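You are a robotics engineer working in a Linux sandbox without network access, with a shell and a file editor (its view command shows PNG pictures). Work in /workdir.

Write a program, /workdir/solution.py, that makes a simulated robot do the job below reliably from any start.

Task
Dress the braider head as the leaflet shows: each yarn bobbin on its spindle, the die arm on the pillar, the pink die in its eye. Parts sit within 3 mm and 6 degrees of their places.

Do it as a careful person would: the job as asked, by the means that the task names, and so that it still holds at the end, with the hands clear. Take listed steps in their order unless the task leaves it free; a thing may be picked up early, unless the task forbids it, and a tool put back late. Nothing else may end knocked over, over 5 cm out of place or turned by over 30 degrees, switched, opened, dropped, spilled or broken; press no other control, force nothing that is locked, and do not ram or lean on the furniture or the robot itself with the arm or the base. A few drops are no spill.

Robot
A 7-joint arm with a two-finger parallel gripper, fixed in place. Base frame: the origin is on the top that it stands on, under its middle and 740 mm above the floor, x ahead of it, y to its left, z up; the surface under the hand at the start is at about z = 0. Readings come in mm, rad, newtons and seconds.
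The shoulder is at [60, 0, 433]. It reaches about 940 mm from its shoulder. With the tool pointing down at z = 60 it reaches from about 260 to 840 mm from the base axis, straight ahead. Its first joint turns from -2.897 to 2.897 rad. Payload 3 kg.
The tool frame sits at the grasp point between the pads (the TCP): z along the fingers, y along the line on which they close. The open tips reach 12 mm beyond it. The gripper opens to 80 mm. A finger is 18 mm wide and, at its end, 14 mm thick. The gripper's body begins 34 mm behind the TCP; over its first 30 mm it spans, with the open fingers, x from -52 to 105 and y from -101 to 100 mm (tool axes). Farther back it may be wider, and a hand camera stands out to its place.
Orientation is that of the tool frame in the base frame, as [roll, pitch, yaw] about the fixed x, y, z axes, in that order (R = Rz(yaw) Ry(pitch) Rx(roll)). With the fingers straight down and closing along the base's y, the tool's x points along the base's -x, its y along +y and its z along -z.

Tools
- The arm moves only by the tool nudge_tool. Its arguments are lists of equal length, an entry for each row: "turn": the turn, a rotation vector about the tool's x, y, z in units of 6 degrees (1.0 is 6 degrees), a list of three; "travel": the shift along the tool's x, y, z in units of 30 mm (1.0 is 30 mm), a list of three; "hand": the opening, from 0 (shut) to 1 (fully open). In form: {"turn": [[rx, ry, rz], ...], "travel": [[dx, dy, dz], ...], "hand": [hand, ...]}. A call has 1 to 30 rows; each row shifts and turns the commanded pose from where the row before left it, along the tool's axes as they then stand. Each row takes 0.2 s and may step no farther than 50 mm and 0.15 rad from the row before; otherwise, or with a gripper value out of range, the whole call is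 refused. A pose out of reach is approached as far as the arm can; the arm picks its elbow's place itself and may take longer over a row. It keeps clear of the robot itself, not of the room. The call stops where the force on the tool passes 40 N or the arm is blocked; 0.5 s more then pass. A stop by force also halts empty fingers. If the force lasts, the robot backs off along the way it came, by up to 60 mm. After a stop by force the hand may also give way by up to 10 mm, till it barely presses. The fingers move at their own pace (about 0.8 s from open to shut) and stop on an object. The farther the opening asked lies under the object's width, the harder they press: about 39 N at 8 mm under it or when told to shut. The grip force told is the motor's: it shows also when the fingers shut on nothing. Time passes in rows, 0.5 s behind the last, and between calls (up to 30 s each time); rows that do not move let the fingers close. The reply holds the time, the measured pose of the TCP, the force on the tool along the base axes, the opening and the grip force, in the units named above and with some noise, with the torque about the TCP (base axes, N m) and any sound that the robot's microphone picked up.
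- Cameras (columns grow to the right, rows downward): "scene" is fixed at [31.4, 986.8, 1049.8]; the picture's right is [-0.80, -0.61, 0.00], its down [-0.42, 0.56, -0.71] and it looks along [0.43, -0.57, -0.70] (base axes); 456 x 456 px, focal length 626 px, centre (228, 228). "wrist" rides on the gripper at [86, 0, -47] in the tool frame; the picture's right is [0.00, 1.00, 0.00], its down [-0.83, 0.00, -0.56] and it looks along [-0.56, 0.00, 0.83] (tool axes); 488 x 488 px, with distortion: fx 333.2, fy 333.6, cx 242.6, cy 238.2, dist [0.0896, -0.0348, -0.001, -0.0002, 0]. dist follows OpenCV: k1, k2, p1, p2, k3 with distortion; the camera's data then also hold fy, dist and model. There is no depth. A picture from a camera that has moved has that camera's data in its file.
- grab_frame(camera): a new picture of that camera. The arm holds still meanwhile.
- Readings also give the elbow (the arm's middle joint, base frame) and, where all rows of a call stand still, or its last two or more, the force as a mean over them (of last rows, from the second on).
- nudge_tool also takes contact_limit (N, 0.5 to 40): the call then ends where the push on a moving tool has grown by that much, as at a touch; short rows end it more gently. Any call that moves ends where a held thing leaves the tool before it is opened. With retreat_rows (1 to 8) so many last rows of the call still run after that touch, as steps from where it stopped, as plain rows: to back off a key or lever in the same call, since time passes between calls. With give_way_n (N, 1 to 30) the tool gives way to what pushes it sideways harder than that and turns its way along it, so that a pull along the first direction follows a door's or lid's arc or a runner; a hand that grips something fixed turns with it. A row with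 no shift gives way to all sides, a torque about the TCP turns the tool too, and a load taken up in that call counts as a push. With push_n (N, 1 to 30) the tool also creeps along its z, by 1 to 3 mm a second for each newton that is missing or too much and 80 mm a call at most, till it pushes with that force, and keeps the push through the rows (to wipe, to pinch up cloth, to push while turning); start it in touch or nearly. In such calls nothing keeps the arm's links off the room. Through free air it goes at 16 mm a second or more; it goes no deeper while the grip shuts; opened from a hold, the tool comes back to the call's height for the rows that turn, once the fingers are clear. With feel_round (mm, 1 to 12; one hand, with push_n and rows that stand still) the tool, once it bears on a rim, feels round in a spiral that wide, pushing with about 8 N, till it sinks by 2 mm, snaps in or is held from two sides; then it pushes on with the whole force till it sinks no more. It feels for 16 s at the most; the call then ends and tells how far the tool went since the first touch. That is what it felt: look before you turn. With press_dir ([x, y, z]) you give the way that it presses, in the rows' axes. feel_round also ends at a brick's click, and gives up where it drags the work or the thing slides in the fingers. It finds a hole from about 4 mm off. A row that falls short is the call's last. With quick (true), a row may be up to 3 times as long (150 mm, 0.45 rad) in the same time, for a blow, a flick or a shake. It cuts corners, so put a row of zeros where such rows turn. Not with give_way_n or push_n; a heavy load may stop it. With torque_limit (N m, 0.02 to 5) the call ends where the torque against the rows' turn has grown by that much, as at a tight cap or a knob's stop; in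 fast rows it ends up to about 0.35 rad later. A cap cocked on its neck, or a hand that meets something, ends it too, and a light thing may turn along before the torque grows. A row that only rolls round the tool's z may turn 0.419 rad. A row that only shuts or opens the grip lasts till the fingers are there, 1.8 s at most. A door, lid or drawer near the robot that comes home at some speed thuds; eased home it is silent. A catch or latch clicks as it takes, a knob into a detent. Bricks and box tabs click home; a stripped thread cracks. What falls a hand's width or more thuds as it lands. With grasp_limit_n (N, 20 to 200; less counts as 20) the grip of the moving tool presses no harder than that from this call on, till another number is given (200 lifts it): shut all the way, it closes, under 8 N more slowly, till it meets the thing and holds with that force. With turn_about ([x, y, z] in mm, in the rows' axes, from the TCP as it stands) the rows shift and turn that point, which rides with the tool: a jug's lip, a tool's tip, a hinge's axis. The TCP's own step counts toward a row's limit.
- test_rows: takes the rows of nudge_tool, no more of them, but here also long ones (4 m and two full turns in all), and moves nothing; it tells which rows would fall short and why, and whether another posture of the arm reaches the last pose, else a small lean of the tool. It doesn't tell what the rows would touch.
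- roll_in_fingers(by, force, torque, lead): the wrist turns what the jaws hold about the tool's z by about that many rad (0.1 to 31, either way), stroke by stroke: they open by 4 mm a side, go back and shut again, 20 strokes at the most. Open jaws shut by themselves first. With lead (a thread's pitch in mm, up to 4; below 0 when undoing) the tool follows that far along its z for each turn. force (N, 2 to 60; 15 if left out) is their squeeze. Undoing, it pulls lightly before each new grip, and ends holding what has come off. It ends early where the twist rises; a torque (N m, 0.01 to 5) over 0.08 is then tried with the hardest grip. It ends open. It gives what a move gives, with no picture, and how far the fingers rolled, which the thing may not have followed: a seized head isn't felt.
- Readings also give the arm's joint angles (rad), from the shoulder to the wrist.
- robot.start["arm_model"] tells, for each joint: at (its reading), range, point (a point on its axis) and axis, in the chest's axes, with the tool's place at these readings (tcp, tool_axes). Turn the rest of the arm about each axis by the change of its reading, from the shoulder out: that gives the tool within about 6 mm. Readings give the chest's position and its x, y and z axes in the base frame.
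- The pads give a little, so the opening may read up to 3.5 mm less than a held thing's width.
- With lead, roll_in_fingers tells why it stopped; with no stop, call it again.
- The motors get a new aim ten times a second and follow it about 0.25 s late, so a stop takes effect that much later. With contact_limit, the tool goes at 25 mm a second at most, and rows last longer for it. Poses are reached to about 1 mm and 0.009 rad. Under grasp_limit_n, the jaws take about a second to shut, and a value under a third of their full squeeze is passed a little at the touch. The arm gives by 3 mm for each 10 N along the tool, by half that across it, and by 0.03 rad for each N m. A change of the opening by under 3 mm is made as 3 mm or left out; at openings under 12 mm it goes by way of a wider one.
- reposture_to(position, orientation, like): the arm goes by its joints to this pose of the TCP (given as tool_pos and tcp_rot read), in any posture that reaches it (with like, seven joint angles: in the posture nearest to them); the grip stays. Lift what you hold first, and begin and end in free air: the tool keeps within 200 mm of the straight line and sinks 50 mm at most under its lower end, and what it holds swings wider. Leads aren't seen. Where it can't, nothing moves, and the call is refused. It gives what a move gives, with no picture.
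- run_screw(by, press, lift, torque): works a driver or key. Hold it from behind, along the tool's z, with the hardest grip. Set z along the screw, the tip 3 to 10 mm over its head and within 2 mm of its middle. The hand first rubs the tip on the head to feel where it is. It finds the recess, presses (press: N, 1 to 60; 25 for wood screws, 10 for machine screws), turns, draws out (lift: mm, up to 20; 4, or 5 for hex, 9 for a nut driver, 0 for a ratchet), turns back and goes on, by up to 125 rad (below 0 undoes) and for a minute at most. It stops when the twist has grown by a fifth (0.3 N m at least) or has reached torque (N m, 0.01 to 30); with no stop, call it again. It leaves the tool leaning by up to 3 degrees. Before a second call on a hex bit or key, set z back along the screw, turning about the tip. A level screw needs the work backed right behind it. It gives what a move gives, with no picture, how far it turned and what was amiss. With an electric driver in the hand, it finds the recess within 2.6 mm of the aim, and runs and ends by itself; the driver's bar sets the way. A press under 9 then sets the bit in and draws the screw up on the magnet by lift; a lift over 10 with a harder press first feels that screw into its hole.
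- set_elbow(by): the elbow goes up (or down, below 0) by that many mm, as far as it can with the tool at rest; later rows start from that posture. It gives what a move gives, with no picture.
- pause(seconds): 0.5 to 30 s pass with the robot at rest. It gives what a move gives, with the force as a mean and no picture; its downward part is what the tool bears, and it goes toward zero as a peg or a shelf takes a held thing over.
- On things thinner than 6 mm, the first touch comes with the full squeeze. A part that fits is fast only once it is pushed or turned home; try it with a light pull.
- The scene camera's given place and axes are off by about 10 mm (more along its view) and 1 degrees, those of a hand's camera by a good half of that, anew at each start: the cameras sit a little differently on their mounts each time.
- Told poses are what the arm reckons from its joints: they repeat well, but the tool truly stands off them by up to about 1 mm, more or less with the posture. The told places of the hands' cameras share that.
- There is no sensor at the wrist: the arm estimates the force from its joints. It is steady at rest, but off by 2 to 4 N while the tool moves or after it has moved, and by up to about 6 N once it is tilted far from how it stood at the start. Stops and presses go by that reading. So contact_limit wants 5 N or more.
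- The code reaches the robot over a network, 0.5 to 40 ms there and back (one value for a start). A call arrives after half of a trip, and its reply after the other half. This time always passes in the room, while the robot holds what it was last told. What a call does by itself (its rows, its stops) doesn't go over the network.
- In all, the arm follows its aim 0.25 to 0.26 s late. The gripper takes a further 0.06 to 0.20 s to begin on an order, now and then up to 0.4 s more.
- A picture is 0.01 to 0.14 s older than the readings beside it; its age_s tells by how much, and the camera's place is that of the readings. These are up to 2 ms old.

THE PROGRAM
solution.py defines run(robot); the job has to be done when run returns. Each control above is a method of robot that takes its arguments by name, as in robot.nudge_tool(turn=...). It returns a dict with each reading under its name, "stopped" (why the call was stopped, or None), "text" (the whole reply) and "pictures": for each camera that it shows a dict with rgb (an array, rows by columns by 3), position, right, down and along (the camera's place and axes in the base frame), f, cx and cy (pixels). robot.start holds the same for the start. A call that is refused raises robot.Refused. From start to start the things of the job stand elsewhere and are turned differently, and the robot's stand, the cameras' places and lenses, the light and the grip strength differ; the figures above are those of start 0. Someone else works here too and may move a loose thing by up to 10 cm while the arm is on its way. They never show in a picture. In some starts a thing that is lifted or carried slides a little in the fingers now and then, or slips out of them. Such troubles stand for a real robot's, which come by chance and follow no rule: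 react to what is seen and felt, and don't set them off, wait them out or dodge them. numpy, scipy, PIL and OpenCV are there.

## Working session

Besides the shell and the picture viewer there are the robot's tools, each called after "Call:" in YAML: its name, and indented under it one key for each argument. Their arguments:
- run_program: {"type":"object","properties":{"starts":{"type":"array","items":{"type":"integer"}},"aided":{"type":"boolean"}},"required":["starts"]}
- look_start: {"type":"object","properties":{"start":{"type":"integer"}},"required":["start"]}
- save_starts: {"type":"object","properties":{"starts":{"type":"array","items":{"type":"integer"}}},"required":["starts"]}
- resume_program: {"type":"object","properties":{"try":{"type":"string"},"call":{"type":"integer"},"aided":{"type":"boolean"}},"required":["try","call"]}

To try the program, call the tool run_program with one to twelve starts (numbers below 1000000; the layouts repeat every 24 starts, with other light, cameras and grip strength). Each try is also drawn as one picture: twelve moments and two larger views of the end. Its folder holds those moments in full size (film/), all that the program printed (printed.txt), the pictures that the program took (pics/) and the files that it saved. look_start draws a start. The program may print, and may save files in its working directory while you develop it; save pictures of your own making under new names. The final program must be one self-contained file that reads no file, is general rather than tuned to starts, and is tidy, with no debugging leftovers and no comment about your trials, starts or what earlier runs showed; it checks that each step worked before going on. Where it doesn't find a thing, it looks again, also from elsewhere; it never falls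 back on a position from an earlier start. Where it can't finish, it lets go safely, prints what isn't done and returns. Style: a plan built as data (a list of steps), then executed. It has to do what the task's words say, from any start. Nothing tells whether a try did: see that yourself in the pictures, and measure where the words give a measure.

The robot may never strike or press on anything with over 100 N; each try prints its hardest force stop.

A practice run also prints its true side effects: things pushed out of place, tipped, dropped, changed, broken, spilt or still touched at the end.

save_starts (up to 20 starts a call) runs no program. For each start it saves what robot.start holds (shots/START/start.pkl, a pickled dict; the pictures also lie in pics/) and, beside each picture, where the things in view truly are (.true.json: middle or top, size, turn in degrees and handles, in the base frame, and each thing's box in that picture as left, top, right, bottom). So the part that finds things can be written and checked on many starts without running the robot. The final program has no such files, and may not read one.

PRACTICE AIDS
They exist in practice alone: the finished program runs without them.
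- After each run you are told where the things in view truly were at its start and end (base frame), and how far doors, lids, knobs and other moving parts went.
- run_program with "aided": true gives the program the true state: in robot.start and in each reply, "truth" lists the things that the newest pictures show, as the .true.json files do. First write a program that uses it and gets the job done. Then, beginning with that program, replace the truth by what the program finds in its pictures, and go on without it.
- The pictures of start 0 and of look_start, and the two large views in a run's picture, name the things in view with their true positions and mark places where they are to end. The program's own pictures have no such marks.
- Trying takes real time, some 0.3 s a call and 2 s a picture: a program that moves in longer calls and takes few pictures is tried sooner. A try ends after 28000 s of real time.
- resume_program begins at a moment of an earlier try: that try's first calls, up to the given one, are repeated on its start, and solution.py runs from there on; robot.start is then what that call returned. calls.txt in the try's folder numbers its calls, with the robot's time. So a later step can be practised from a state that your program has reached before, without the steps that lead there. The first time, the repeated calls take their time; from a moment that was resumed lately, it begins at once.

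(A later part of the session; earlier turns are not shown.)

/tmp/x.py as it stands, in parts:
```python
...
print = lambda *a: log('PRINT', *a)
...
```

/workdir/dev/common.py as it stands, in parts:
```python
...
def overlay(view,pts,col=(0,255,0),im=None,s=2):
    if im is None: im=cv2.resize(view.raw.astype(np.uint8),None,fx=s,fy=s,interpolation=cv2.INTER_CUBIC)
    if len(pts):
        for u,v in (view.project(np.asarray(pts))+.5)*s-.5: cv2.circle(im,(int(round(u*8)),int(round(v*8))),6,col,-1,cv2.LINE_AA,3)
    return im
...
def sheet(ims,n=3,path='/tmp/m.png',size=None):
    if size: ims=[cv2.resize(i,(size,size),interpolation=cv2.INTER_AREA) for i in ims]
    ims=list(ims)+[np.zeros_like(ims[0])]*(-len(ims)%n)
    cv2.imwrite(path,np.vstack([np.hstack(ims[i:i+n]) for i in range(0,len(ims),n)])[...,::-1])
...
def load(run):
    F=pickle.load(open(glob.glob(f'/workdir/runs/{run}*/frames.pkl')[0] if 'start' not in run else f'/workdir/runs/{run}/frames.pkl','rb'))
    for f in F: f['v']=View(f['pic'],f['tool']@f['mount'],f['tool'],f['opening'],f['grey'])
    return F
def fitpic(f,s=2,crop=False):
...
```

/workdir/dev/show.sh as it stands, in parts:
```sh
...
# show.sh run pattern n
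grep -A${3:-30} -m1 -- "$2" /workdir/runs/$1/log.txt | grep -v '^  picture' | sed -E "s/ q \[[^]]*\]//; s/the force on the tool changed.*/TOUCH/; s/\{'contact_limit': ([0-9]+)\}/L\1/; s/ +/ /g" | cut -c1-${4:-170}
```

```bash
cd /workdir; awk '/^DROP/{n++} n>=9' runs/018_start30/log.txt | sed -n 1,62p | sed -E "s/ q \[[^]]*\]//; s/the force on the tool changed.*/TOUCH/; s/\{'contact_limit': ([0-9]+)\}/L\1/; s/ +/ /g" | cut -c1-170
```

```text
DROP die arm {'name': 'die arm', 'centre': [705.0, 138.0, 12.0], 'size': [34.0, 181.0, 24.0], 'yaw': 115.0, 'tilt': 0, 'foot_top_z': [0.0, 24.0]}
REVIEW
 786 repos 0 t=1298 [500.1 229.1 335.5] F [ 0.4 0.2 -1.6] o 80.1 0.0 
 787 nudge 4 t=1299 [500.2 228.9 335.2] F [ 0.3 0.4 -1.2] o 80.1 0.0 
 788 nudge 4 t=1301 [500.5 229.2 299.5] F [-0.2 0.8 -1.2] o 80.1 0.1 
 picture 138
 fit q=0.90 moved [ 0.7 -0.3 -1.6] red bobbin [377.5 177.2 78.6] tilt 0.4 ERR [-1.5 -0.8 -2.4] truetilt 180 trueyaw -132.0
 fit q=0.97 moved [-0.2 0.4 -0.3] red bobbin [539.4 245. 79.9] tilt 0.4 ERR [-1.6 -2. -1.1] truetilt 0 trueyaw 110.0
 fit q=0.87 moved [ 0.3 -0.1 -2. ] blue bobbin [425. 292.2 78.2] tilt 0.6 ERR [-2. -0.8 -2.8] truetilt 0 trueyaw 172.0
 fit q=0.90 moved [ 0.4 0. -0.3] blue bobbin [492.2 129.7 79.9] tilt 0.2 ERR [-1.8 -1.3 -1.1] truetilt 0 trueyaw 45.0
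 fit q=0.83 moved [ 0.6 -0.1 -0.8] white bobbin [425. 129.6 79.4] tilt 0.4 ERR [-2. -1.4 -1.6] truetilt 0 trueyaw 15.0
 fit q=0.85 moved [ 0.1 0.4 -0.6] white bobbin [377.1 245.2 79.6] tilt 0.4 ERR [-1.9 -1.8 -1.4] truetilt 0 trueyaw 44.0
 fit q=0.68 moved [-0.3 -0. -1.2] white bobbin [491.8 292.2 78.9] tilt 0.5 ERR [-1.2 -0.8 -2.1] truetilt 0 trueyaw -93.0
 fit q=0.82 moved [-0.3 -0. -1.3] white bobbin [539.1 177.1 78.9] tilt 0.3 ERR [-1.9 -0.9 -2.1] truetilt 0 trueyaw 147.0
STEP Step(part='die arm', place='pillar', needs=('spindle 1', 'spindle 2', 'spindle 3', 'spindle 4', 'spindle 5', 'spindle 6', 'spindle 7', 'spindle 8'))
 791 nudge 4 t=1302 [500. 229.1 334.8] F [-0.6 0.8 -2.4] o 80.1 0.1 
 792 repos 0 t=1305 [740.8 140. 334.7] F [-1.6 1.1 -1.4] o 80.1 0.0 
 793 nudge 4 t=1307 [740.6 140.1 334.7] F [-1.6 1.1 -1.4] o 80.1 0.1 
 picture 139
 noticed ['die[256, 307, 14]', 'die a[703, 137, 8]']
 moves 21 ['3.1/8/0/32', '3.2/0/0/32', '3.6/16/0/32']
 796 nudge 11 t=1310 [636. 105.7 75.6] F [ 0.4 0.7 -0.8] o 54.1 0.0 
 picture 140
 fit q=0.82 moved [ 0.3 -1.1 -0.5] die arm [703.8 135.8 11.5] tilt 0.1 yaw 24.9 ERR [-1.2 -2.2 -0.5] truetilt 0 trueyaw 115.0
 798 nudge 5 t=1312 [636.6 104.5 67.2] F [ 0.7 1.7 -0.1] o 54.1 0.1 
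 799 nudge 14 L10 t=1315 [635.7 104.6 15. ] F [ 0.3 0.8 -1.3] o 54.1 0.0 
 800 nudge 1 t=1316 [635.9 104.1 15. ] F [ 0.5 0.9 -1.6] o 32.0 20.1 
 801 nudge 2 t=1317 [635.8 104.2 15. ] F [ 0.3 1. -0.8] o 32.0 19.6 
 picture 141
 fit q=0.50 moved [ 2.2 0.9 -4.8] die arm [706. 136.7 6.6] tilt 1.8 yaw 24.6 ERR [ 1. -1.3 -5.4] truetilt 0 trueyaw 115.0
 803 nudge 30 t=1324 [457.4 62.5 195. ] F [-0.7 1.8 -2.7] o 32.0 20.5 
 picture 142
 fit q=0.62 moved [-0.1 0.6 1.6] die arm [458. 140.4 187.6] tilt 0.5 yaw 89.3 ERR [ 0. 0.4 -3.4] truetilt 1 trueyaw 180.0
 fit q=0.87 moved [-1. -2. 7.4] die arm [457.2 137.8 193.5] tilt 1.8 yaw 89.2 ERR [-0.8 -2.2 2.5] truetilt 1 trueyaw 180.0
 hold [-1. 0.9 13.5] [ 0. 168.1 0.3] NOW die arm [457.1 135.1 198.1] tilt 3.6 yaw 89.5 ERR [-0.9 -4.9 7.1] truetilt 1 trueyaw 180.0
 805 nudge 6 t=1326 [458.6 64.9 187. ] F [-1.1 1.6 -3. ] o 32.0 19.9 
 806 nudge 12 L8 t=1328 [458.9 63.6 176.4] F [-0.5 0.1 -1.1] o 32.0 20.1 stopped in row 10: TOUCH
 807 nudge 6 t=1330 [458.4 64.9 192.2] F [-0.3 2. -3. ] o 32.0 20.0 
 picture 143
 fit q=0.79 moved [-0.3 -0.2 -0.1] die arm [457.5 139.8 186. ] tilt 2.0 yaw 89.7 ERR [-1.5 -2.2 3. ] truetilt 5 trueyaw -180.0
 fit q=0.80 moved [-0.4 -0.2 -0.1] die arm [457.4 139.8 185.9] tilt 2.0 yaw 89.8 ERR [-1.6 -2.2 2.9] truetilt 5 trueyaw -180.0
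 hold [-1. 0.9 13.5] [ 0. 168.1 0.3] NOW die arm [457.7 137.6 190.9] tilt 0.2 yaw 89.9 ERR [-1.3 -4.4 7.9] truetilt 5 trueyaw -180.0
 809 nudge 4 t=1331 [458.5 65.8 186.8] F [-0.5 1.9 -1.9] o 32.0 19.8 
 810 nudge 12 L8 t=1334 [459.1 64.2 177. ] F [ 1.2 -0.4 -1.8] o 32.0 19.7 stopped in row 10: TOUCH
 811 nudge 3 {'push_n': 8, 'feel_round': 5} t=1336 [459.7 62.5 169.6] F [ 0.2 0.2 -0.9] o 32.0 19.6 stopped in row 3: it sank and bears again, or is held from two sides; 
 812 nudge 12 L18 t=1338 [459.7 62.1 165.2] F [ 2. 1. -8.1] o 32.0 20.3 stopped in row 5: TOUCH
 813 nudge 7 t=1340 [458.9 62.4 195.2] F [-0.1 1.3 -3.3] o 32.0 20.5 
 814 nudge 4 t=1341 [459. 62.5 195.2] F [ 0. 1.5 -3.2] o 32.0 19.6 
 815 nudge 4 t=1343 [459. 62.5 195.2] F [ 0.1 1.4 -3.2] o 32.0 20.4 
 816 nudge 4 t=1344 [459. 62.5 195.2] F [ 0. 1.5 -3.4] o 32.0 19.6 
 picture 144
 fit q=0.78 moved [-0.6 -0.3 0.6] die arm [458.1 137.2 189.9] tilt 1.6 yaw 89.7 ERR [-1.9 -1.8 1.9] truetilt 4 trueyaw -180.0
 fit q=0.78 moved [-0.6 -0.3 0.6] die arm [458.1 137.2 189.9] tilt 1.6 yaw 89.7 ERR [-1.9 -1.8 1.9] truetilt 4 trueyaw -180.0
 hold [-1. 0.9 13.5] [ 0. 168.1 0.3] NOW die arm [458.5 135.2 194. ] tilt 0.3 yaw 89.7 ERR [-1.5 -3.8 6. ] truetilt 4 trueyaw -180.0
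 818 nudge 5 t=1346 [459.3 65.5 186.6] F [ 0. 1. -2.1] o 32.0 19.9 
 819 nudge 11 L8 t=1348 [459.4 62.7 171.3] F [ 0.1 -4.2 -0.5] o 32.0 20.7 
 820 nudge 7 L8 t=1350 [459.6 62.2 166.9] F [ 0.6 -1.4 -5.1] o 32.0 19.7 stopped in row 4: TOUCH
 821 nudge 11 L18 t=1351 [459.8 62.4 165.1] F [ 3.2 -0.8 -5.8] o 32.0 20.1 stopped in row 5: TOUCH
 822 nudge 7 t=1353 [459. 65.2 194.8] F [-0.9 1.5 -3. ] o 32.0 20.2 
 823 nudge 4 t=1354 [459. 65.2 194.8] F [-1. 1.7 -3. ] o 32.0 19.9 
 824 nudge 4 t=1356 [459. 65.2 194.8] F [-0.9 1.6 -3. ] o 32.0 20.5 
 825 nudge 4 t=1357 [459. 65.2 194.8] F [-0.9 1.5 -3. ] o 32.0 20.7 
```

```bash
cd /workdir; cat > /tmp/a.py <<'E'
exec(open('dev/common.py').read())
F=load('018_start30')
ims=[fitpic(F[i],1) for i in (140,141,142,143)]
ims+= [overlay(F[i]['v'],[],s=1) for i in (141,142)]
sheet(ims,3)
for k in (145,146,147): print(k,F[k]['tool'][:3,3])
E
python3 /tmp/a.py; grep -n "hold \[" runs/01[1-8]*/log.txt | grep "die arm" | sed -E 's/ +/ /g' | cut -c1-190 | head -60
```

```text
145 [496.9  67.1 335.1]
146 [447.3 137.  280.1]
147 [458.9 126.2 279.9]
runs/011_start0/log.txt:403: hold [110. -0. 35.1] [ -0. 170. 0.] NOW die arm [739.9 162.1 26.3] tilt 0.1 yaw -60.1 ERR [-0.1 -0.9 -0.7] truetilt 0 trueyaw 30.0
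runs/011_start0/log.txt:435: hold [-5.2 0. 15.7] [ 0. 160. -0.] NOW die arm [410.8 87.5 191.4] tilt 0.3 yaw 90.2 ERR [-0.2 0.5 -0.6] truetilt 0 trueyaw -180.0
runs/011_start0/log.txt:442: hold [-5.2 0. 15.7] [ 0. 160. -0.] NOW die arm [410.2 87.9 192.2] tilt 0.2 yaw 90.3 ERR [ 0.2 -0.1 -0.8] truetilt 0 trueyaw -180.0
runs/011_start10/log.txt:362: hold [-2.7 -0. 14.8] [-179.2 -0. -15.7] NOW die arm [ 671.3 -273.4 23.8] tilt 0.4 yaw 60.0 ERR [ 0.3 0.6 -0.2] truetilt 0 trueyaw 150.0
runs/011_start10/log.txt:400: hold [-0.3 0. 14.5] [180. 0. 0.] NOW die arm [ 387.2 -261.8 191.6] tilt 0.1 yaw 45.5 ERR [ 0.2 1.2 -0.4] truetilt 0 trueyaw 135.0
runs/011_start11/log.txt:394: hold [-2.7 -0. 16. ] [-179.3 -0. -15.7] NOW die arm [509.2 89.6 190.4] tilt 0.1 yaw 90.2 ERR [-0.8 0.6 -0.6] truetilt 0 trueyaw -180.0
runs/011_start2/log.txt:373: hold [-2.5 -0. 15.3] [-179.3 -0. -15.8] NOW die arm [ 188.2 -409.5 191.1] tilt 0.2 yaw 0.3 ERR [ 0.2 -0.5 -0.9] truetilt 0 trueyaw 90.0
runs/011_start4/log.txt:377: hold [-37.1 -0. 9.1] [-179.3 -0. -15.7] NOW die arm [300.3 282.1 25.5] tilt 0.1 yaw -119.9 ERR [1.3 1.1 0.5] truetilt 0 trueyaw -31.0
runs/011_start4/log.txt:406: hold [ 0. 0. 14.7] [180. 0. 0.] NOW die arm [509.6 86.9 192.1] tilt 0.4 yaw 90.1 ERR [-0.4 -0.1 -0.9] truetilt 1 trueyaw 180.0
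runs/011_start5/log.txt:363: hold [ 0.5 0. 14.1] [ -0. -179.9 0.2] NOW die arm [ 389.3 -334.9 191.5] tilt 0.4 yaw 44.6 ERR [ 0.3 -0.9 -0.5] truetilt 0 trueyaw 135.0
runs/011_start6/log.txt:357: hold [-14.1 -0. 25.1] [110.4 110.4 29.7] NOW die arm [460.4 137.5 190.9] tilt 0.1 yaw 90.1 ERR [ 0.4 -0.5 -0.1] truetilt 0 trueyaw -180.0
runs/011_start7/log.txt:433: hold [ 0.2 0. 14.2] [ -0. -180. 0.] NOW die arm [410.4 189.5 192.6] tilt 0.4 yaw 89.9 ERR [ 0.4 0.5 -0.4] truetilt 0 trueyaw 180.0
runs/011_start8/log.txt:378: hold [110.8 -0. 35.1] [ -0. 170. 0.1] NOW die arm [ 553.1 -409.1 26.3] tilt 0.2 yaw -89.7 ERR [ 0.1 -0.1 0.3] truetilt 0 trueyaw 0.0
runs/011_start8/log.txt:413: hold [ 0.2 0. 14. ] [ -0. -180. 0.] NOW die arm [ 353.1 -227.4 192. ] tilt 0.1 yaw 44.4 ERR [ 0.1 0.6 -0. ] truetilt 0 trueyaw 134.0
runs/011_start9/log.txt:394: hold [109.1 -0. 40. ] [ 0. 167.7 0.2] NOW die arm [721.2 82.3 24.7] tilt 2.4 yaw -29.7 ERR [ 0.2 -0.7 -0.3] truetilt 3 trueyaw 60.0
runs/011_start9/log.txt:426: hold [-0.5 0. 14.3] [ -0. -180. 0.] NOW die arm [ 511.5 -111.4 192.1] tilt 0.4 yaw 90.0 ERR [ 0.5 0.6 -0.9] truetilt 1 trueyaw -180.0
runs/011_start9/log.txt:433: hold [-0.5 0. 14.3] [ -0. -180. 0.] NOW die arm [ 511.3 -111.7 192.3] tilt 0.1 yaw 90.0 ERR [ 0.3 0.3 -0.7] truetilt 0 trueyaw 180.0
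runs/014_start24/log.txt:443: hold [110.4 -0. 35.1] [ -0. 170. 0.] NOW die arm [680.2 222.3 26.3] tilt 0.2 yaw -60.2 ERR [0.2 0.3 0.3] truetilt 0 trueyaw 30.0
runs/014_start24/log.txt:512: hold [ 0.5 -0. 14.4] [-180. 0. -0.] NOW die arm [409.6 89.3 192. ] tilt 0.1 yaw 90.1 ERR [ 0.6 -0.7 -1. ] truetilt 0 trueyaw -180.0
runs/014_start24/log.txt:519: hold [ 0.5 -0. 14.4] [-180. 0. -0.] NOW die arm [409.3 89.7 190.8] tilt 0.1 yaw 90.1 ERR [ 0.3 -0.3 -1.2] truetilt 0 trueyaw -180.0
runs/014_start25/log.txt:454: hold [-5.8 -0. 15.4] [-177.3 -0. -31.3] NOW die arm [ 138.7 -459.9 191.3] tilt 0.2 yaw 0.2 ERR [-0.3 0.1 -0.7] truetilt 0 trueyaw 90.0
runs/014_start26/log.txt:458: hold [-5.9 -0. 15.9] [-177.2 -0. -31.3] NOW die arm [ 188.6 -409.6 192.3] tilt 0.1 yaw 0.0 ERR [-0.4 0.4 -0.7] truetilt 0 trueyaw 90.0
runs/014_start27/log.txt:561: hold [-9. -0. 14.4] [ -0. 150. 0.] NOW die arm [ 281.3 -440. 191. ] tilt 0.3 yaw 44.6 ERR [-0.7 -0. -0. ] truetilt 0 trueyaw 135.0
runs/014_start28/log.txt:435: hold [-62. -0. -4.4] [-177.2 -0. -31.3] NOW die arm [300.4 282. 25.3] tilt 0.2 yaw -120.1 ERR [ 0.4 0. -0.7] truetilt 0 trueyaw -30.0
runs/014_start28/log.txt:498: hold [-2.7 0. 15.8] [179.3 -0. 15.7] NOW die arm [509.5 88. 192.3] tilt 0.2 yaw 90.2 ERR [ 0.5 -1. -0.7] truetilt 0 trueyaw -180.0
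runs/016_start34/log.txt:492: hold [-7.3 -0. 15.7] [-175.9 -0. -37.5] NOW die arm [ 388.6 -262.8 192.1] tilt 0.2 yaw 45.2 ERR [ 0.6 0.2 -0.9] truetilt 0 trueyaw 135.0
runs/017_start25/log.txt:416: hold [-5. -0. 16.3] [-178.2 -0. -25. ] NOW die arm [ 137.4 -460.2 191.4] tilt 0.2 yaw 0.2 ERR [-0.6 -0.2 -1.6] truetilt 0 trueyaw 90.0
runs/017_start27/log.txt:430: hold [-9.2 -0. 14.9] [ -0. 148. 0.1] NOW die arm [ 281.6 -439.4 191.2] tilt 0.2 yaw 45.2 ERR [-0.4 -0.4 -0.8] truetilt 0 trueyaw 135.0
runs/017_start29/log.txt:494: hold [114.8 0. 14.6] [ -0. -180. 0.] NOW die arm [ 673.4 -345.2 26.5] tilt 0.0 yaw -59.6 ERR [ 0.4 -0.2 -0.5] truetilt 0 trueyaw 31.0
runs/017_start29/log.txt:528: hold [-4.8 -0. 26.7] [123.2 123.2 8.5] NOW die arm [ 389.1 -335. 191.8] tilt 0.2 yaw 44.8 ERR [ 0.1 0. -0.2] truetilt 0 trueyaw 135.0
runs/017_start31/log.txt:365: hold [-2.6 -0. 15.4] [-179.5 -0. -12.6] NOW die arm [408.3 188.1 191.3] tilt 0.2 yaw 90.0 ERR [-0.7 0.1 -0.7] truetilt 0 trueyaw -180.0
runs/018_start26/log.txt:901: hold [-4.3 -0. 15.4] [-178.3 -0. -24.9] NOW die arm [ 188.3 -408.6 191.8] tilt 0.2 yaw 0.3 ERR [ 0.3 0.4 -0.2] truetilt 0 trueyaw 90.0
runs/018_start26/log.txt:969: hold [ 0.2 0. 15. ] [ -0. 180. -0.1] NOW die arm [ 187.4 -409.4 192.5] tilt 0.2 yaw 0.0 ERR [ 0.4 0.6 -0.5] truetilt 0 trueyaw 90.0
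runs/018_start26/log.txt:976: hold [ 0.2 0. 15. ] [ -0. 180. -0.1] NOW die arm [ 188.5 -409.5 192.7] tilt 0.2 yaw 0.0 ERR [ 0.5 0.5 -0.3] truetilt 0 trueyaw 90.0
runs/018_start26/log.txt:1045: hold [-2. 0. 15.5] [ 0. 172. -0.1] NOW die arm [ 188.6 -409.4 193.3] tilt 0.3 yaw -0.3 ERR [0.6 0.6 0.3] truetilt 0 trueyaw 90.0
runs/018_start26/log.txt:1114: hold [-0.2 -0. 14.6] [-179.9 -0. 0. ] NOW die arm [ 188. -409.2 193.1] tilt 0.2 yaw 0.4 ERR [-0. 0.8 -0.9] truetilt 0 trueyaw 90.0
runs/018_start26/log.txt:1121: hold [-0.2 -0. 14.6] [-179.9 -0. 0. ] NOW die arm [ 187.3 -409.4 192.8] tilt 0.2 yaw 0.4 ERR [ 0.3 0.6 -1.2] truetilt 0 trueyaw 90.0
runs/018_start30/log.txt:967: hold [-11.2 0. 25.9] [114. 114. 24.3] NOW die arm [457.7 137. 190.5] tilt 0.3 yaw 90.1 ERR [-1.3 -1. -0.5] truetilt 0 trueyaw -180.0
runs/018_start30/log.txt:1033: hold [ 0.1 -0. 28.1] [127.3 127.3 0.1] NOW die arm [457.9 136.6 192.1] tilt 0.3 yaw 90.0 ERR [-1.1 -1.4 -0.9] truetilt 0 trueyaw -180.0
runs/018_start30/log.txt:1099: hold [-1. 0.9 13.5] [ 0. 168.1 0.3] NOW die arm [457.1 135.1 198.1] tilt 3.6 yaw 89.5 ERR [-0.9 -4.9 7.1] truetilt 1 trueyaw 180.0
runs/018_start30/log.txt:1106: hold [-1. 0.9 13.5] [ 0. 168.1 0.3] NOW die arm [457.7 137.6 190.9] tilt 0.2 yaw 89.9 ERR [-1.3 -4.4 7.9] truetilt 5 trueyaw -180.0
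runs/018_start30/log.txt:1118: hold [-1. 0.9 13.5] [ 0. 168.1 0.3] NOW die arm [458.5 135.2 194. ] tilt 0.3 yaw 89.7 ERR [-1.5 -3.8 6. ] truetilt 4 trueyaw -180.0
runs/018_start32/log.txt:1760: hold [-15.6 0. 25. ] [-109.3 109.3 -31.2] NOW die arm [ 637. -240.1 25. ] tilt 0.2 yaw -90.0
runs/018_start32/log.txt:1794: hold [ 1. 0. 14.9] [ 0.2 -178.1 0. ] NOW die arm [ 351.6 -226.7 190.8] tilt 1.9 yaw 44.7
runs/018_start32/log.txt:1861: hold [ 0. 0. 14.4] [180. 0. 0.] NOW die arm [ 351.5 -227.3 192.2] tilt 0.3 yaw 45.1
runs/018_start32/log.txt:1929: hold [-0.2 -0. 14.4] [-179.9 -0. 0. ] NOW die arm [ 352.2 -226.5 191.9] tilt 0.1 yaw 45.0
runs/018_start32/log.txt:1995: hold [-10.6 0. 14.4] [ 0. 140. -0.] NOW die arm [ 352.7 -228.4 192.5] tilt 0.3 yaw 44.7
runs/018_start32/log.txt:2002: hold [-10.6 0. 14.4] [ 0. 140. -0.] NOW die arm [ 351.9 -228.2 192. ] tilt 0.2 yaw 45.2
```

View /tmp/m.png

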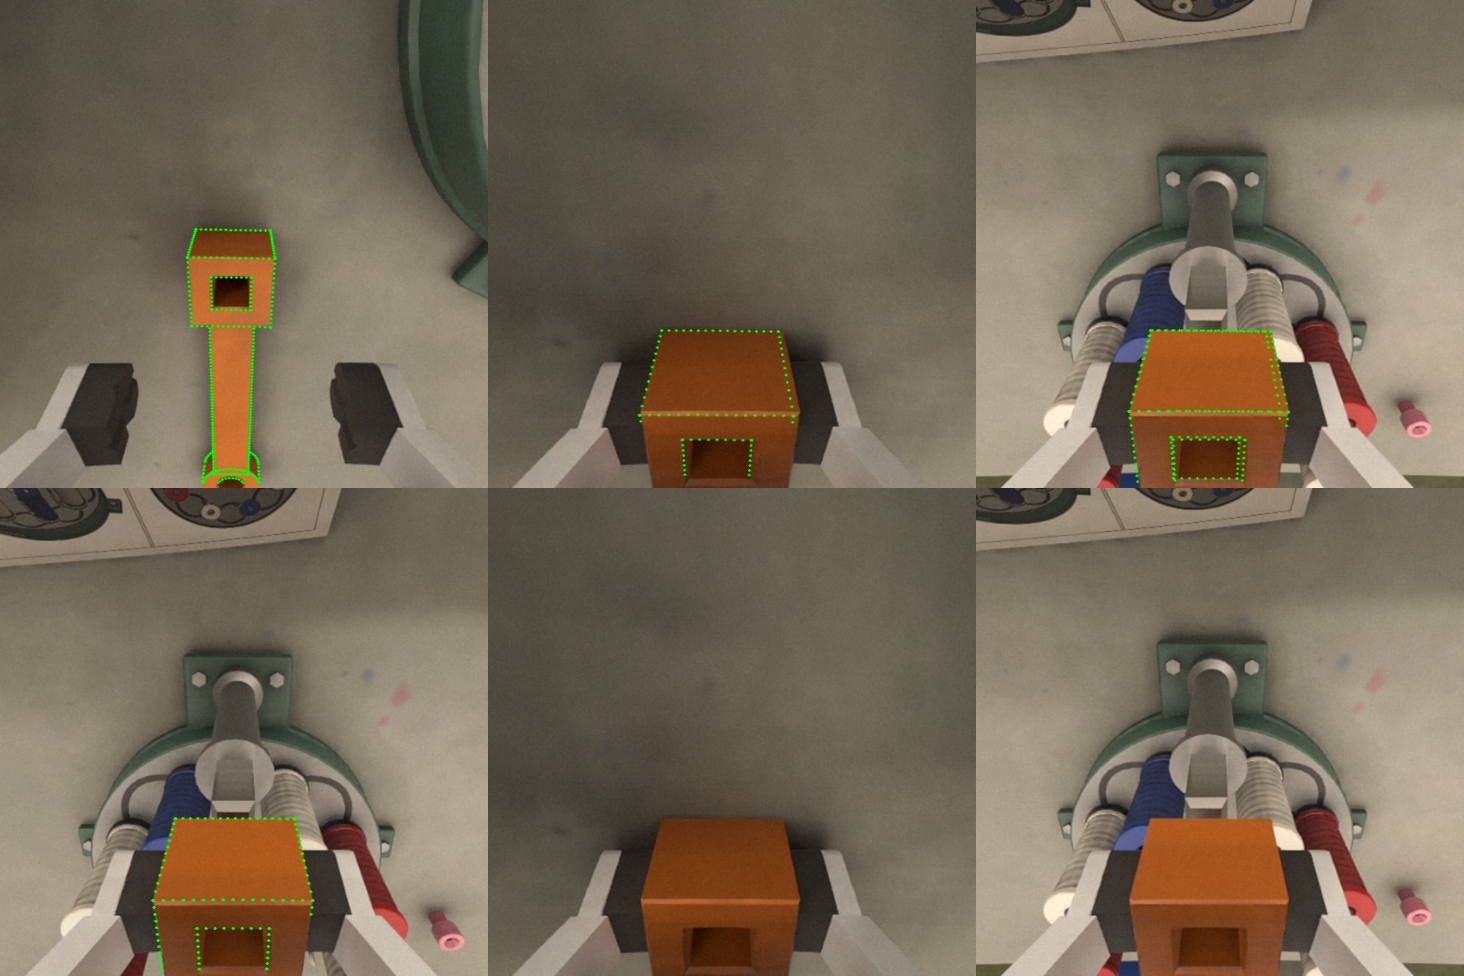

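```bash
cd /workdir; awk '/^DROP/{n++} n>=9' runs/018_start30/log.txt | sed -n 63,90p | sed -E "s/ q \[[^]]*\]//; s/the force on the tool changed.*/TOUCH/; s/\{'contact_limit': ([0-9]+)\}/L\1/; s/ +/ /g" | cut -c1-170; echo; grep -n -B22 -m1 "could not be raised" runs/018_start30/log.txt | sed -E "s/the force on the tool changed.*/TOUCH/; s/\{'contact_limit': ([0-9]+)\}/L\1/; s/ +/ /g" | cut -c1-250
```

```text
SETBACK in attempt the die arm does not go on
SETBACK in attempt the die arm does not go on
PRINT Setback at the pillar: the die arm does not go on
RECOVER
 826 nudge 6 t=1359 [459.3 65.4 214.6] F [ 0.2 1.1 -2.5] o 32.0 20.1 
 827 nudge 22 L8 t=1362 [459.2 63.9 175.8] F [ 0.2 -0.5 -3.2] o 32.0 20.2 stopped in row 10: TOUCH
 828 nudge 1 t=1363 [459. 65. 175.8] F [ 0.2 0.3 -2.5] o 53.9 0.0 
 829 nudge 2 t=1364 [459. 64.9 175.8] F [ 0.4 0.4 -2.6] o 53.9 0.0 
 831 nudge 7 t=1366 [459.6 65.6 334.2] F [ 0. 1.4 -1. ] o 53.9 0.0 
 832 nudge 1 t=1367 [459.7 65.6 334.1] F [-0.1 1.3 -1. ] o 79.9 0.1 
 833 nudge 2 t=1368 [459.7 65.6 334.2] F [ 0.1 1.1 -0.8] o 79.9 0.0 
 834 repos 0 t=1370 [497.1 67.1 335.1] F [-0.5 0.9 -1.4] o 79.9 0.0 
 835 nudge 4 t=1372 [496.9 67.1 335.1] F [-0.7 0.9 -1.5] o 79.9 0.0 
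 picture 145
 noticed ['die[256, 307, 14]']
 837 repos 0 t=1374 [447.3 137.5 335.2] F [ 0.2 -0.6 -0.8] o 79.9 0.1 
 838 nudge 4 t=1375 [447.2 137.6 335. ] F [ 0.3 -0.6 -0.7] o 79.9 0.0 
 839 nudge 5 t=1376 [447.3 137. 280.1] F [-0.2 0.9 -0.5] o 79.9 0.0 
 picture 146
 fit q=0.17 moved [ 0. -0.5 -0.1] die arm [458.1 137. 147.1] tilt 0.7 yaw 91.2 ERR [-1.9 -2. -6.9] truetilt 11 trueyaw -180.0
 fit q=0.51 moved [ 0.1 0. -1.9] die arm [458.2 137.5 152.3] tilt 13.8 yaw 90.5 ERR [-1.8 -1.5 -1.7] truetilt 11 trueyaw -180.0
 fit q=0.88 moved [ 0.9 0.6 -8.6] die arm [459. 138.1 152.6] tilt 11.1 yaw 90.1 ERR [-1. -0.9 -1.4] truetilt 11 trueyaw -180.0
 842 nudge 5 t=1378 [446.3 137.5 334.7] F [ 0.7 0.9 -2.4] o 79.9 0.1 
 843 repos 0 t=1381 [458.4 126.2 334.7] F [ 0.4 1.7 -0.8] o 79.9 0.1 
 844 nudge 4 t=1383 [458.4 126.2 334.7] F [ 0.6 1.8 -0.9] o 79.9 0.0 
 845 nudge 5 t=1384 [458.9 126.2 279.9] F [-0.5 1.3 0. ] o 79.9 0.2 
 picture 147
 fit q=0.51 moved [ 0.5 0.3 -1.1] die arm [458.6 137.8 146. ] tilt 2.1 yaw 90.1 ERR [-1.4 -1.2 -8. ] truetilt 11 trueyaw -180.0

197- picture 30
198- fit q=0.80 moved [-0.6 -0.7 0.4] red bobbin [130.1 330.1 18.2] tilt 89.1 ERR [ 2.1 -1.9 1.2] truetilt 90 trueyaw -119.0
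199- 143 nudge 21 t=236 [270.4 303.3 134.2] F [ 0.1 1.5 -0.8] o 34.5 20.2 q [ 0.9 0.3 -0. 2.7 -0.6 0.2 -0.7] 
200- 144 nudge 21 t=241 [376.7 177.1 193.9] F [-0.7 0.2 -1.5] o 34.5 19.9 q [-1.3 0.8 1.3 2.8 -0.2 0.3 -1.7] 
201- picture 31
202- fit q=0.77 moved [-0.2 -0.1 0.2] red bobbin [375.6 176.8 173.5] tilt 1.1 ERR [-3.4 -1.2 -2.5] truetilt 179 trueyaw -131.0
203- fit q=0.77 moved [-0.2 -0.1 0.2] red bobbin [375.6 176.8 173.5] tilt 1.0 ERR [-3.4 -1.2 -2.5] truetilt 179 trueyaw -131.0
204- hold [37. 0. 41.6] [ 0. -138. -0.] NOW red bobbin [376.6 177.5 173.2] tilt 0.1 ERR [-2.4 -0.5 -2.8] truetilt 179 trueyaw -131.0
205- 146 nudge 4 t=242 [377.1 176.9 187.3] F [-0.4 0.2 -1.2] o 34.5 19.9 q [-1.3 0.8 1.2 2.8 -0.2 0.3 -1.7] 
206- 147 nudge 12 L8 t=245 [376.6 177. 171.5] F [-1.1 0.4 -1.1] o 34.5 19.9 q [-1.2 0.8 1.2 2.8 -0.2 0.2 -1.7] 
207- 148 nudge 17 L8 t=249 [376.3 176.7 106. ] F [-1.2 0.4 -0.3] o 34.3 20.3 q [-1. 0.9 0.9 2.7 -0.2 0.1 -1.8] 
208- 149 nudge 8 L8 t=251 [376.3 176.8 99.4] F [-0.9 -0.7 1. ] o 34.3 19.9 q [-1. 0.9 0.9 2.7 -0.2 0.1 -1.8] stopped in row 8: TOUCH
209- 150 nudge 1 t=252 [376.3 176.8 99.4] F [-0.7 -0.7 0. ] o 57.5 0.1 q [-1. 0.9 0.9 2.7 -0.2 0.1 -1.8] 
210- 151 nudge 2 t=253 [376.3 176.8 99.4] F [-0.8 -0.7 0.2] o 57.5 0.1 q [-1. 0.9 0.9 2.7 -0.2 0.1 -1.8] 
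211- 152 nudge 7 t=255 [376.8 177.1 159.3] F [-0.8 -1. -1. ] o 57.5 0.0 q [-1.2 0.8 1.1 2.8 -0.2 0.2 -1.7] 
212- picture 32
213- fit q=0.86 moved [-1. -0.3 -2. ] red bobbin [375.9 177.2 78.2] tilt 0.8 ERR [-3.1 -0.8 -2.8] truetilt 180 trueyaw -132.0
214- 155 nudge 8 t=256 [375.1 179. 200.9] F [-1.1 -0.5 -0.5] o 57.5 0.0 q [-1.3 0.8 1.3 2.8 -0.2 0.3 -1.7] stopped in row 4: the arm was blocked; the commanded pose is now the measured one 
215- 156 nudge 1 t=258 [375.3 178.6 200.9] F [-1.5 -0.6 -0.3] o 80.1 0.1 q [-1.3 0.8 1.3 2.8 -0.2 0.3 -1.7] 
216- 157 nudge 2 t=258 [375.3 178.6 200.9] F [-1.6 -0.4 -0.4] o 80.1 0.1 q [-1.3 0.8 1.3 2.8 -0.2 0.3 -1.7] 
217-RECOVER
218- 159 nudge 7 t=260 [375. 179.3 204.1] F [-1.6 0.1 -0.6] o 80.1 0.1 q [-1.3 0.8 1.3 2.8 -0.2 0.3 -1.7] stopped in row 2: the arm was blocked; the commanded pose is now the measured one 
219:SETBACK in recover the hand could not be raised
```

```bash
cd /workdir; sed -n 150,200p runs/018_start30/log.txt | grep -v picture | sed -E "s/the force on the tool changed.*/TOUCH/; s/\{'contact_limit': ([0-9]+)\}/L\1/; s/ +/ /g; s/F \[[^]]*\]//" | cut -c1-170;  echo ...; sed -n 219,262p runs/018_start30/log.txt | grep -v picture | sed -E "s/the force on the tool changed.*/TOUCH/; s/\{'contact_limit': ([0-9]+)\}/L\1/; s/ +/ /g; s/F \[[^]]*\]//; s/; the commanded.*//" | cut -c1-170; python3 -c "
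import pickle
s=pickle.load(open('shots/0/start.pkl','rb')); print(s['arm_model']['range'])"
```

```text
 moves 1 ['6.4/48/0/35']
 moves 2 ['7.8/48/0/35', '9.1/48/0/35']
 moves 1 ['6.6/48/0/35']
 moves 1 ['7.2/48/0/35']
 moves 1 ['6.3/48/0/35']
 moves 1 ['6.2/48/0/35']
 moves 1 ['6.4/48/0/35']
 moves 16 ['4.6/16/0/70', '4.6/16/0/70', '4.9/16/0/70']
 112 nudge 10 t=184 [684.9 177.8 78.3]  o 79.6 0.0 q [ 0.3 1. 0. 1.4 -0. 1. -0. ] 
 fit q=0.65 moved [-0.4 -0.7 -0.2] red bobbin [684.9 176.8 17.7] tilt 90.0 ERR [-2.1 -1.2 -0.3] truetilt 90 trueyaw -162.0
 114 nudge 5 t=186 [685.3 176.9 70. ]  o 79.6 0.0 q [ 0.3 1. 0. 1.4 -0. 1. -0. ] 
 115 nudge 14 L10 t=189 [685.3 176.5 17.8]  o 79.6 0.1 q [ 0.3 1.1 0. 1.4 -0. 0.9 -0. ] 
 116 nudge 1 t=191 [685. 177.3 17.9]  o 69.9 20.3 q [ 0.3 1.1 0. 1.4 -0. 0.9 -0. ] 
 117 nudge 2 t=192 [685. 177.3 17.9]  o 69.9 20.2 q [ 0.3 1.1 0. 1.4 -0. 0.9 -0. ] 
 fit q=0.42 moved [-0.9 -0.2 0.6] red bobbin [683.9 177. 18.6] tilt 89.9 ERR [-2.1 -2. 1.6] truetilt 90 trueyaw -162.0
 119 nudge 25 t=197 [427.5 368.5 113.8]  o 69.9 19.8 q [ 0.6 0.6 0.2 2.1 -0.1 0.7 0.2] 
 120 nudge 24 t=203 [128.9 333.4 32.3]  o 69.9 19.6 q [ 1. 0.6 0.2 2.6 -0.3 0.2 0.5] 
 fit q=0.69 moved [ 0. -0.3 0.6] red bobbin [128.3 332.1 33.6] tilt 90.2 ERR [ 0.3 -3.9 1.6] truetilt 91 trueyaw -120.0
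 fit q=0.85 moved [-0.1 2.2 -2.1] red bobbin [128.2 334.6 30.8] tilt 90.1 ERR [ 0.2 -1.4 -1.2] truetilt 91 trueyaw -120.0
 hold [-2. 36.2 1.7] [ 60.9 -81.1 80.7] NOW red bobbin [128.7 335.4 30.2] tilt 90.1 ERR [ 0.7 -0.6 -1.8] truetilt 91 trueyaw -120.0
 122 nudge 4 t=204 [129. 331. 28.2]  o 69.9 19.8 q [ 1. 0.6 0.2 2.6 -0.3 0.2 0.5] 
 123 nudge 8 L8 t=206 [128.9 330.9 21. ]  o 69.9 19.9 q [ 1.1 0.7 0.2 2.6 -0.3 0.2 0.5] 
 124 nudge 1 t=207 [128.9 330.9 21. ]  o 79.9 0.1 q [ 1.1 0.7 0.2 2.6 -0.3 0.2 0.5] 
 125 nudge 2 t=208 [128.9 330.8 21. ]  o 79.9 0.1 q [ 1.1 0.7 0.2 2.6 -0.3 0.2 0.5] 
 126 nudge 7 t=210 [128.8 330.5 81. ]  o 79.9 0.0 q [ 0.9 0.5 0.3 2.7 -0.2 0.3 0.4] 
RECOVER
 128 nudge 11 t=213 [137.1 372.6 335.1]  o 79.9 0.1 q [ 0.8 -0.2 0.5 2.5 0.2 1.1 0.1] 
 129 repos 0 t=215 [140.7 365.8 335. ]  o 79.9 0.0 q [ 1.4 -0.1 -0. 2.4 -0. 1.3 -0. ] 
 130 nudge 4 t=216 [140.6 365.9 335.1]  o 79.9 0.0 q [ 1.4 -0.1 -0. 2.4 -0. 1.3 -0. ] 
 noticed ['red b[597, 334, 35]', 'blue [705, 352, 35]', 'white[650, 154, 35]', 'white[306, 253, 35]', 'white[803, 258, 35]', 'die a[387, 376, 8]', 'die[254, 306, 14]', 'b
STEP Step(part='red bobbin', place='spindle 2', needs=())
 132 repos 0 t=217 [138.5 368. 335.2]  o 79.9 0.1 q [ 1.4 -0.1 -0. 2.4 -0. 1.3 -0. ] 
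 133 nudge 4 t=219 [138.6 367.9 335.1]  o 79.9 0.2 q [ 1.4 -0.1 -0. 2.4 -0. 1.3 -0. ] 
 noticed ['red b[597, 334, 35]', 'blue [705, 352, 35]', 'white[650, 154, 35]', 'white[307, 253, 35]', 'white[803, 258, 35]', 'die a[387, 376, 8]', 'die[255, 306, 14]', 'b
 moves 1 ['6.4/48/0/35']
 136 nudge 15 t=224 [109.5 341.1 78.3]  o 57.0 0.0 q [ 1.6 0.6 0.1 2.4 -0.9 1. -0.1] 
 fit q=0.78 moved [ 3.3 -0.4 -0.2] red bobbin [130.6 330.7 17.7] tilt 90.0 ERR [ 2.6 -2.3 -0.3] truetilt 90 trueyaw -120.0
 138 nudge 5 t=225 [112.6 341.3 69.9]  o 57.0 0.1 q [ 1.6 0.6 0.1 2.4 -0.9 0.9 -0.1] 
 139 nudge 14 L10 t=228 [112.8 341.3 18.1]  o 57.0 0.1 q [ 1.6 0.8 0. 2.3 -0.9 0.9 -0.1] 
 140 nudge 1 t=230 [112.8 341.3 18.1]  o 34.5 19.7 q [ 1.6 0.8 0. 2.3 -0.9 0.9 -0.1] 
 141 nudge 2 t=231 [112.8 341.3 18.1]  o 34.5 20.3 q [ 1.6 0.8 0. 2.3 -0.9 0.9 -0.1] 
 fit q=0.80 moved [-0.6 -0.7 0.4] red bobbin [130.1 330.1 18.2] tilt 89.1 ERR [ 2.1 -1.9 1.2] truetilt 90 trueyaw -119.0
 143 nudge 21 t=236 [270.4 303.3 134.2]  o 34.5 20.2 q [ 0.9 0.3 -0. 2.7 -0.6 0.2 -0.7] 
 144 nudge 21 t=241 [376.7 177.1 193.9]  o 34.5 19.9 q [-1.3 0.8 1.3 2.8 -0.2 0.3 -1.7] 
...
SETBACK in recover the hand could not be raised
STEP Step(part='red bobbin', place='spindle 2', needs=())
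 161 nudge 7 t=260 [374.8 180.3 206.2]  o 80.1 0.1 q [-1.4 0.8 1.3 2.8 -0.2 0.3 -1.7] stopped in row 2: the arm was blocked
SETBACK in attempt the hand could not be raised
SETBACK in attempt the hand could not be raised
PRINT Setback at the spindle 2: the hand could not be raised
RECOVER
 163 nudge 7 t=261 [374. 182. 210.4]  o 80.1 0.1 q [-1.4 0.8 1.3 2.9 -0.2 0.3 -1.7] stopped in row 2: the arm was blocked
SETBACK in recover the hand could not be raised
STEP Step(part='red bobbin', place='spindle 2', needs=())
 165 nudge 7 t=262 [373.1 183.1 213.6]  o 80.1 0.0 q [-1.4 0.8 1.4 2.9 -0.2 0.3 -1.6] stopped in row 2: the arm was blocked (forearm on something outside)
SETBACK in attempt the hand could not be raised
SETBACK in attempt the hand could not be raised
PRINT Setback at the spindle 2: the hand could not be raised
RECOVER
 167 nudge 7 t=263 [372.3 184.8 217.3]  o 80.1 0.1 q [-1.4 0.8 1.4 2.9 -0.2 0.3 -1.6] stopped in row 2: the arm was blocked (forearm on something outside)
SETBACK in recover the hand could not be raised
STEP Step(part='red bobbin', place='spindle 2', needs=())
 169 nudge 7 t=265 [371.9 185.7 219.5]  o 80.1 0.0 q [-1.4 0.7 1.4 2.9 -0.1 0.3 -1.7] stopped in row 2: the arm was blocked (forearm on something outside)
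SETBACK in attempt the hand could not be raised
SETBACK in attempt the hand could not be raised
PRINT Setback at the spindle 2: the hand could not be raised
RECOVER
 171 nudge 7 t=266 [371. 186.7 274.3]  o 80.1 0.1 q [-1.6 0.8 1.7 2.9 -0.1 0.5 -1.6] stopped in row 4: the arm was blocked
SETBACK in recover the hand could not be raised
STEP Step(part='red bobbin', place='spindle 2', needs=())
 173 nudge 5 t=267 [370.1 188.6 278.6]  o 80.1 0.1 q [-1.6 0.8 1.7 2.9 -0.1 0.5 -1.6] stopped in row 2: the arm was blocked
SETBACK in attempt the hand could not be raised
SETBACK in attempt the hand could not be raised
PRINT Setback at the spindle 2: the hand could not be raised
RECOVER
 175 nudge 5 t=269 [369.2 189.7 281.2]  o 80.1 0.0 q [-1.7 0.7 1.8 2.9 0. 0.5 -1.7] stopped in row 2: the arm was blocked
SETBACK in recover the hand could not be raised
STEP Step(part='red bobbin', place='spindle 2', needs=())
 177 nudge 5 t=271 [384. 199. 334.8]  o 80.1 0.0 q [-1.7 0.8 1.9 2.8 0. 0.6 -1.6] 
 178 repos 0 t=277 [174.5 346.5 335.3]  o 80.1 0.0 q [ 1.2 -0.2 0.1 2.5 0. 1.3 -0. ] 
 179 nudge 4 t=278 [174.4 346.5 335.3]  o 80.1 0.1 q [ 1.2 -0.2 0.1 2.5 0. 1.3 -0. ] 
 noticed ['blue [705, 352, 35]', 'white[650, 154, 35]', 'white[306, 254, 35]', 'white[803, 258, 35]', 'die a[389, 375, 8]', 'die[255, 306, 14]', 'blue [354, 76, 35]', 'wh
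 181 repos 0 t=281 [312.5 87.8 334.9]  o 80.1 0.0 q [ 0.3 -0.3 0. 2.7 -0. 1.4 -0. ] 
 182 nudge 4 t=282 [312.5 87.7 334.9]  o 80.1 0.0 q [ 0.3 -0.3 0. 2.7 -0. 1.4 -0. ] 
 noticed ['blue [705, 352, 35]', 'white[650, 154, 35]', 'white[306, 256, 35]', 'white[803, 258, 35]', 'die a[389, 375, 8]', 'die[254, 309, 14]', 'blue [354, 77, 35]', 'wh
 184 repos 0 t=286 [692. 256.2 334.9]  o 80.1 0.0 q [ 0.4 0.5 0. 1.6 -0. 1. 0. ] 
[[-2.86234, 2.86234], [-1.72788, 1.72788], [-2.86234, 2.86234], [0.10472, 3.03687], [-2.86234, 2.86234], [-0.57596, 3.12414], [-3.64774, 2.07694]]
```

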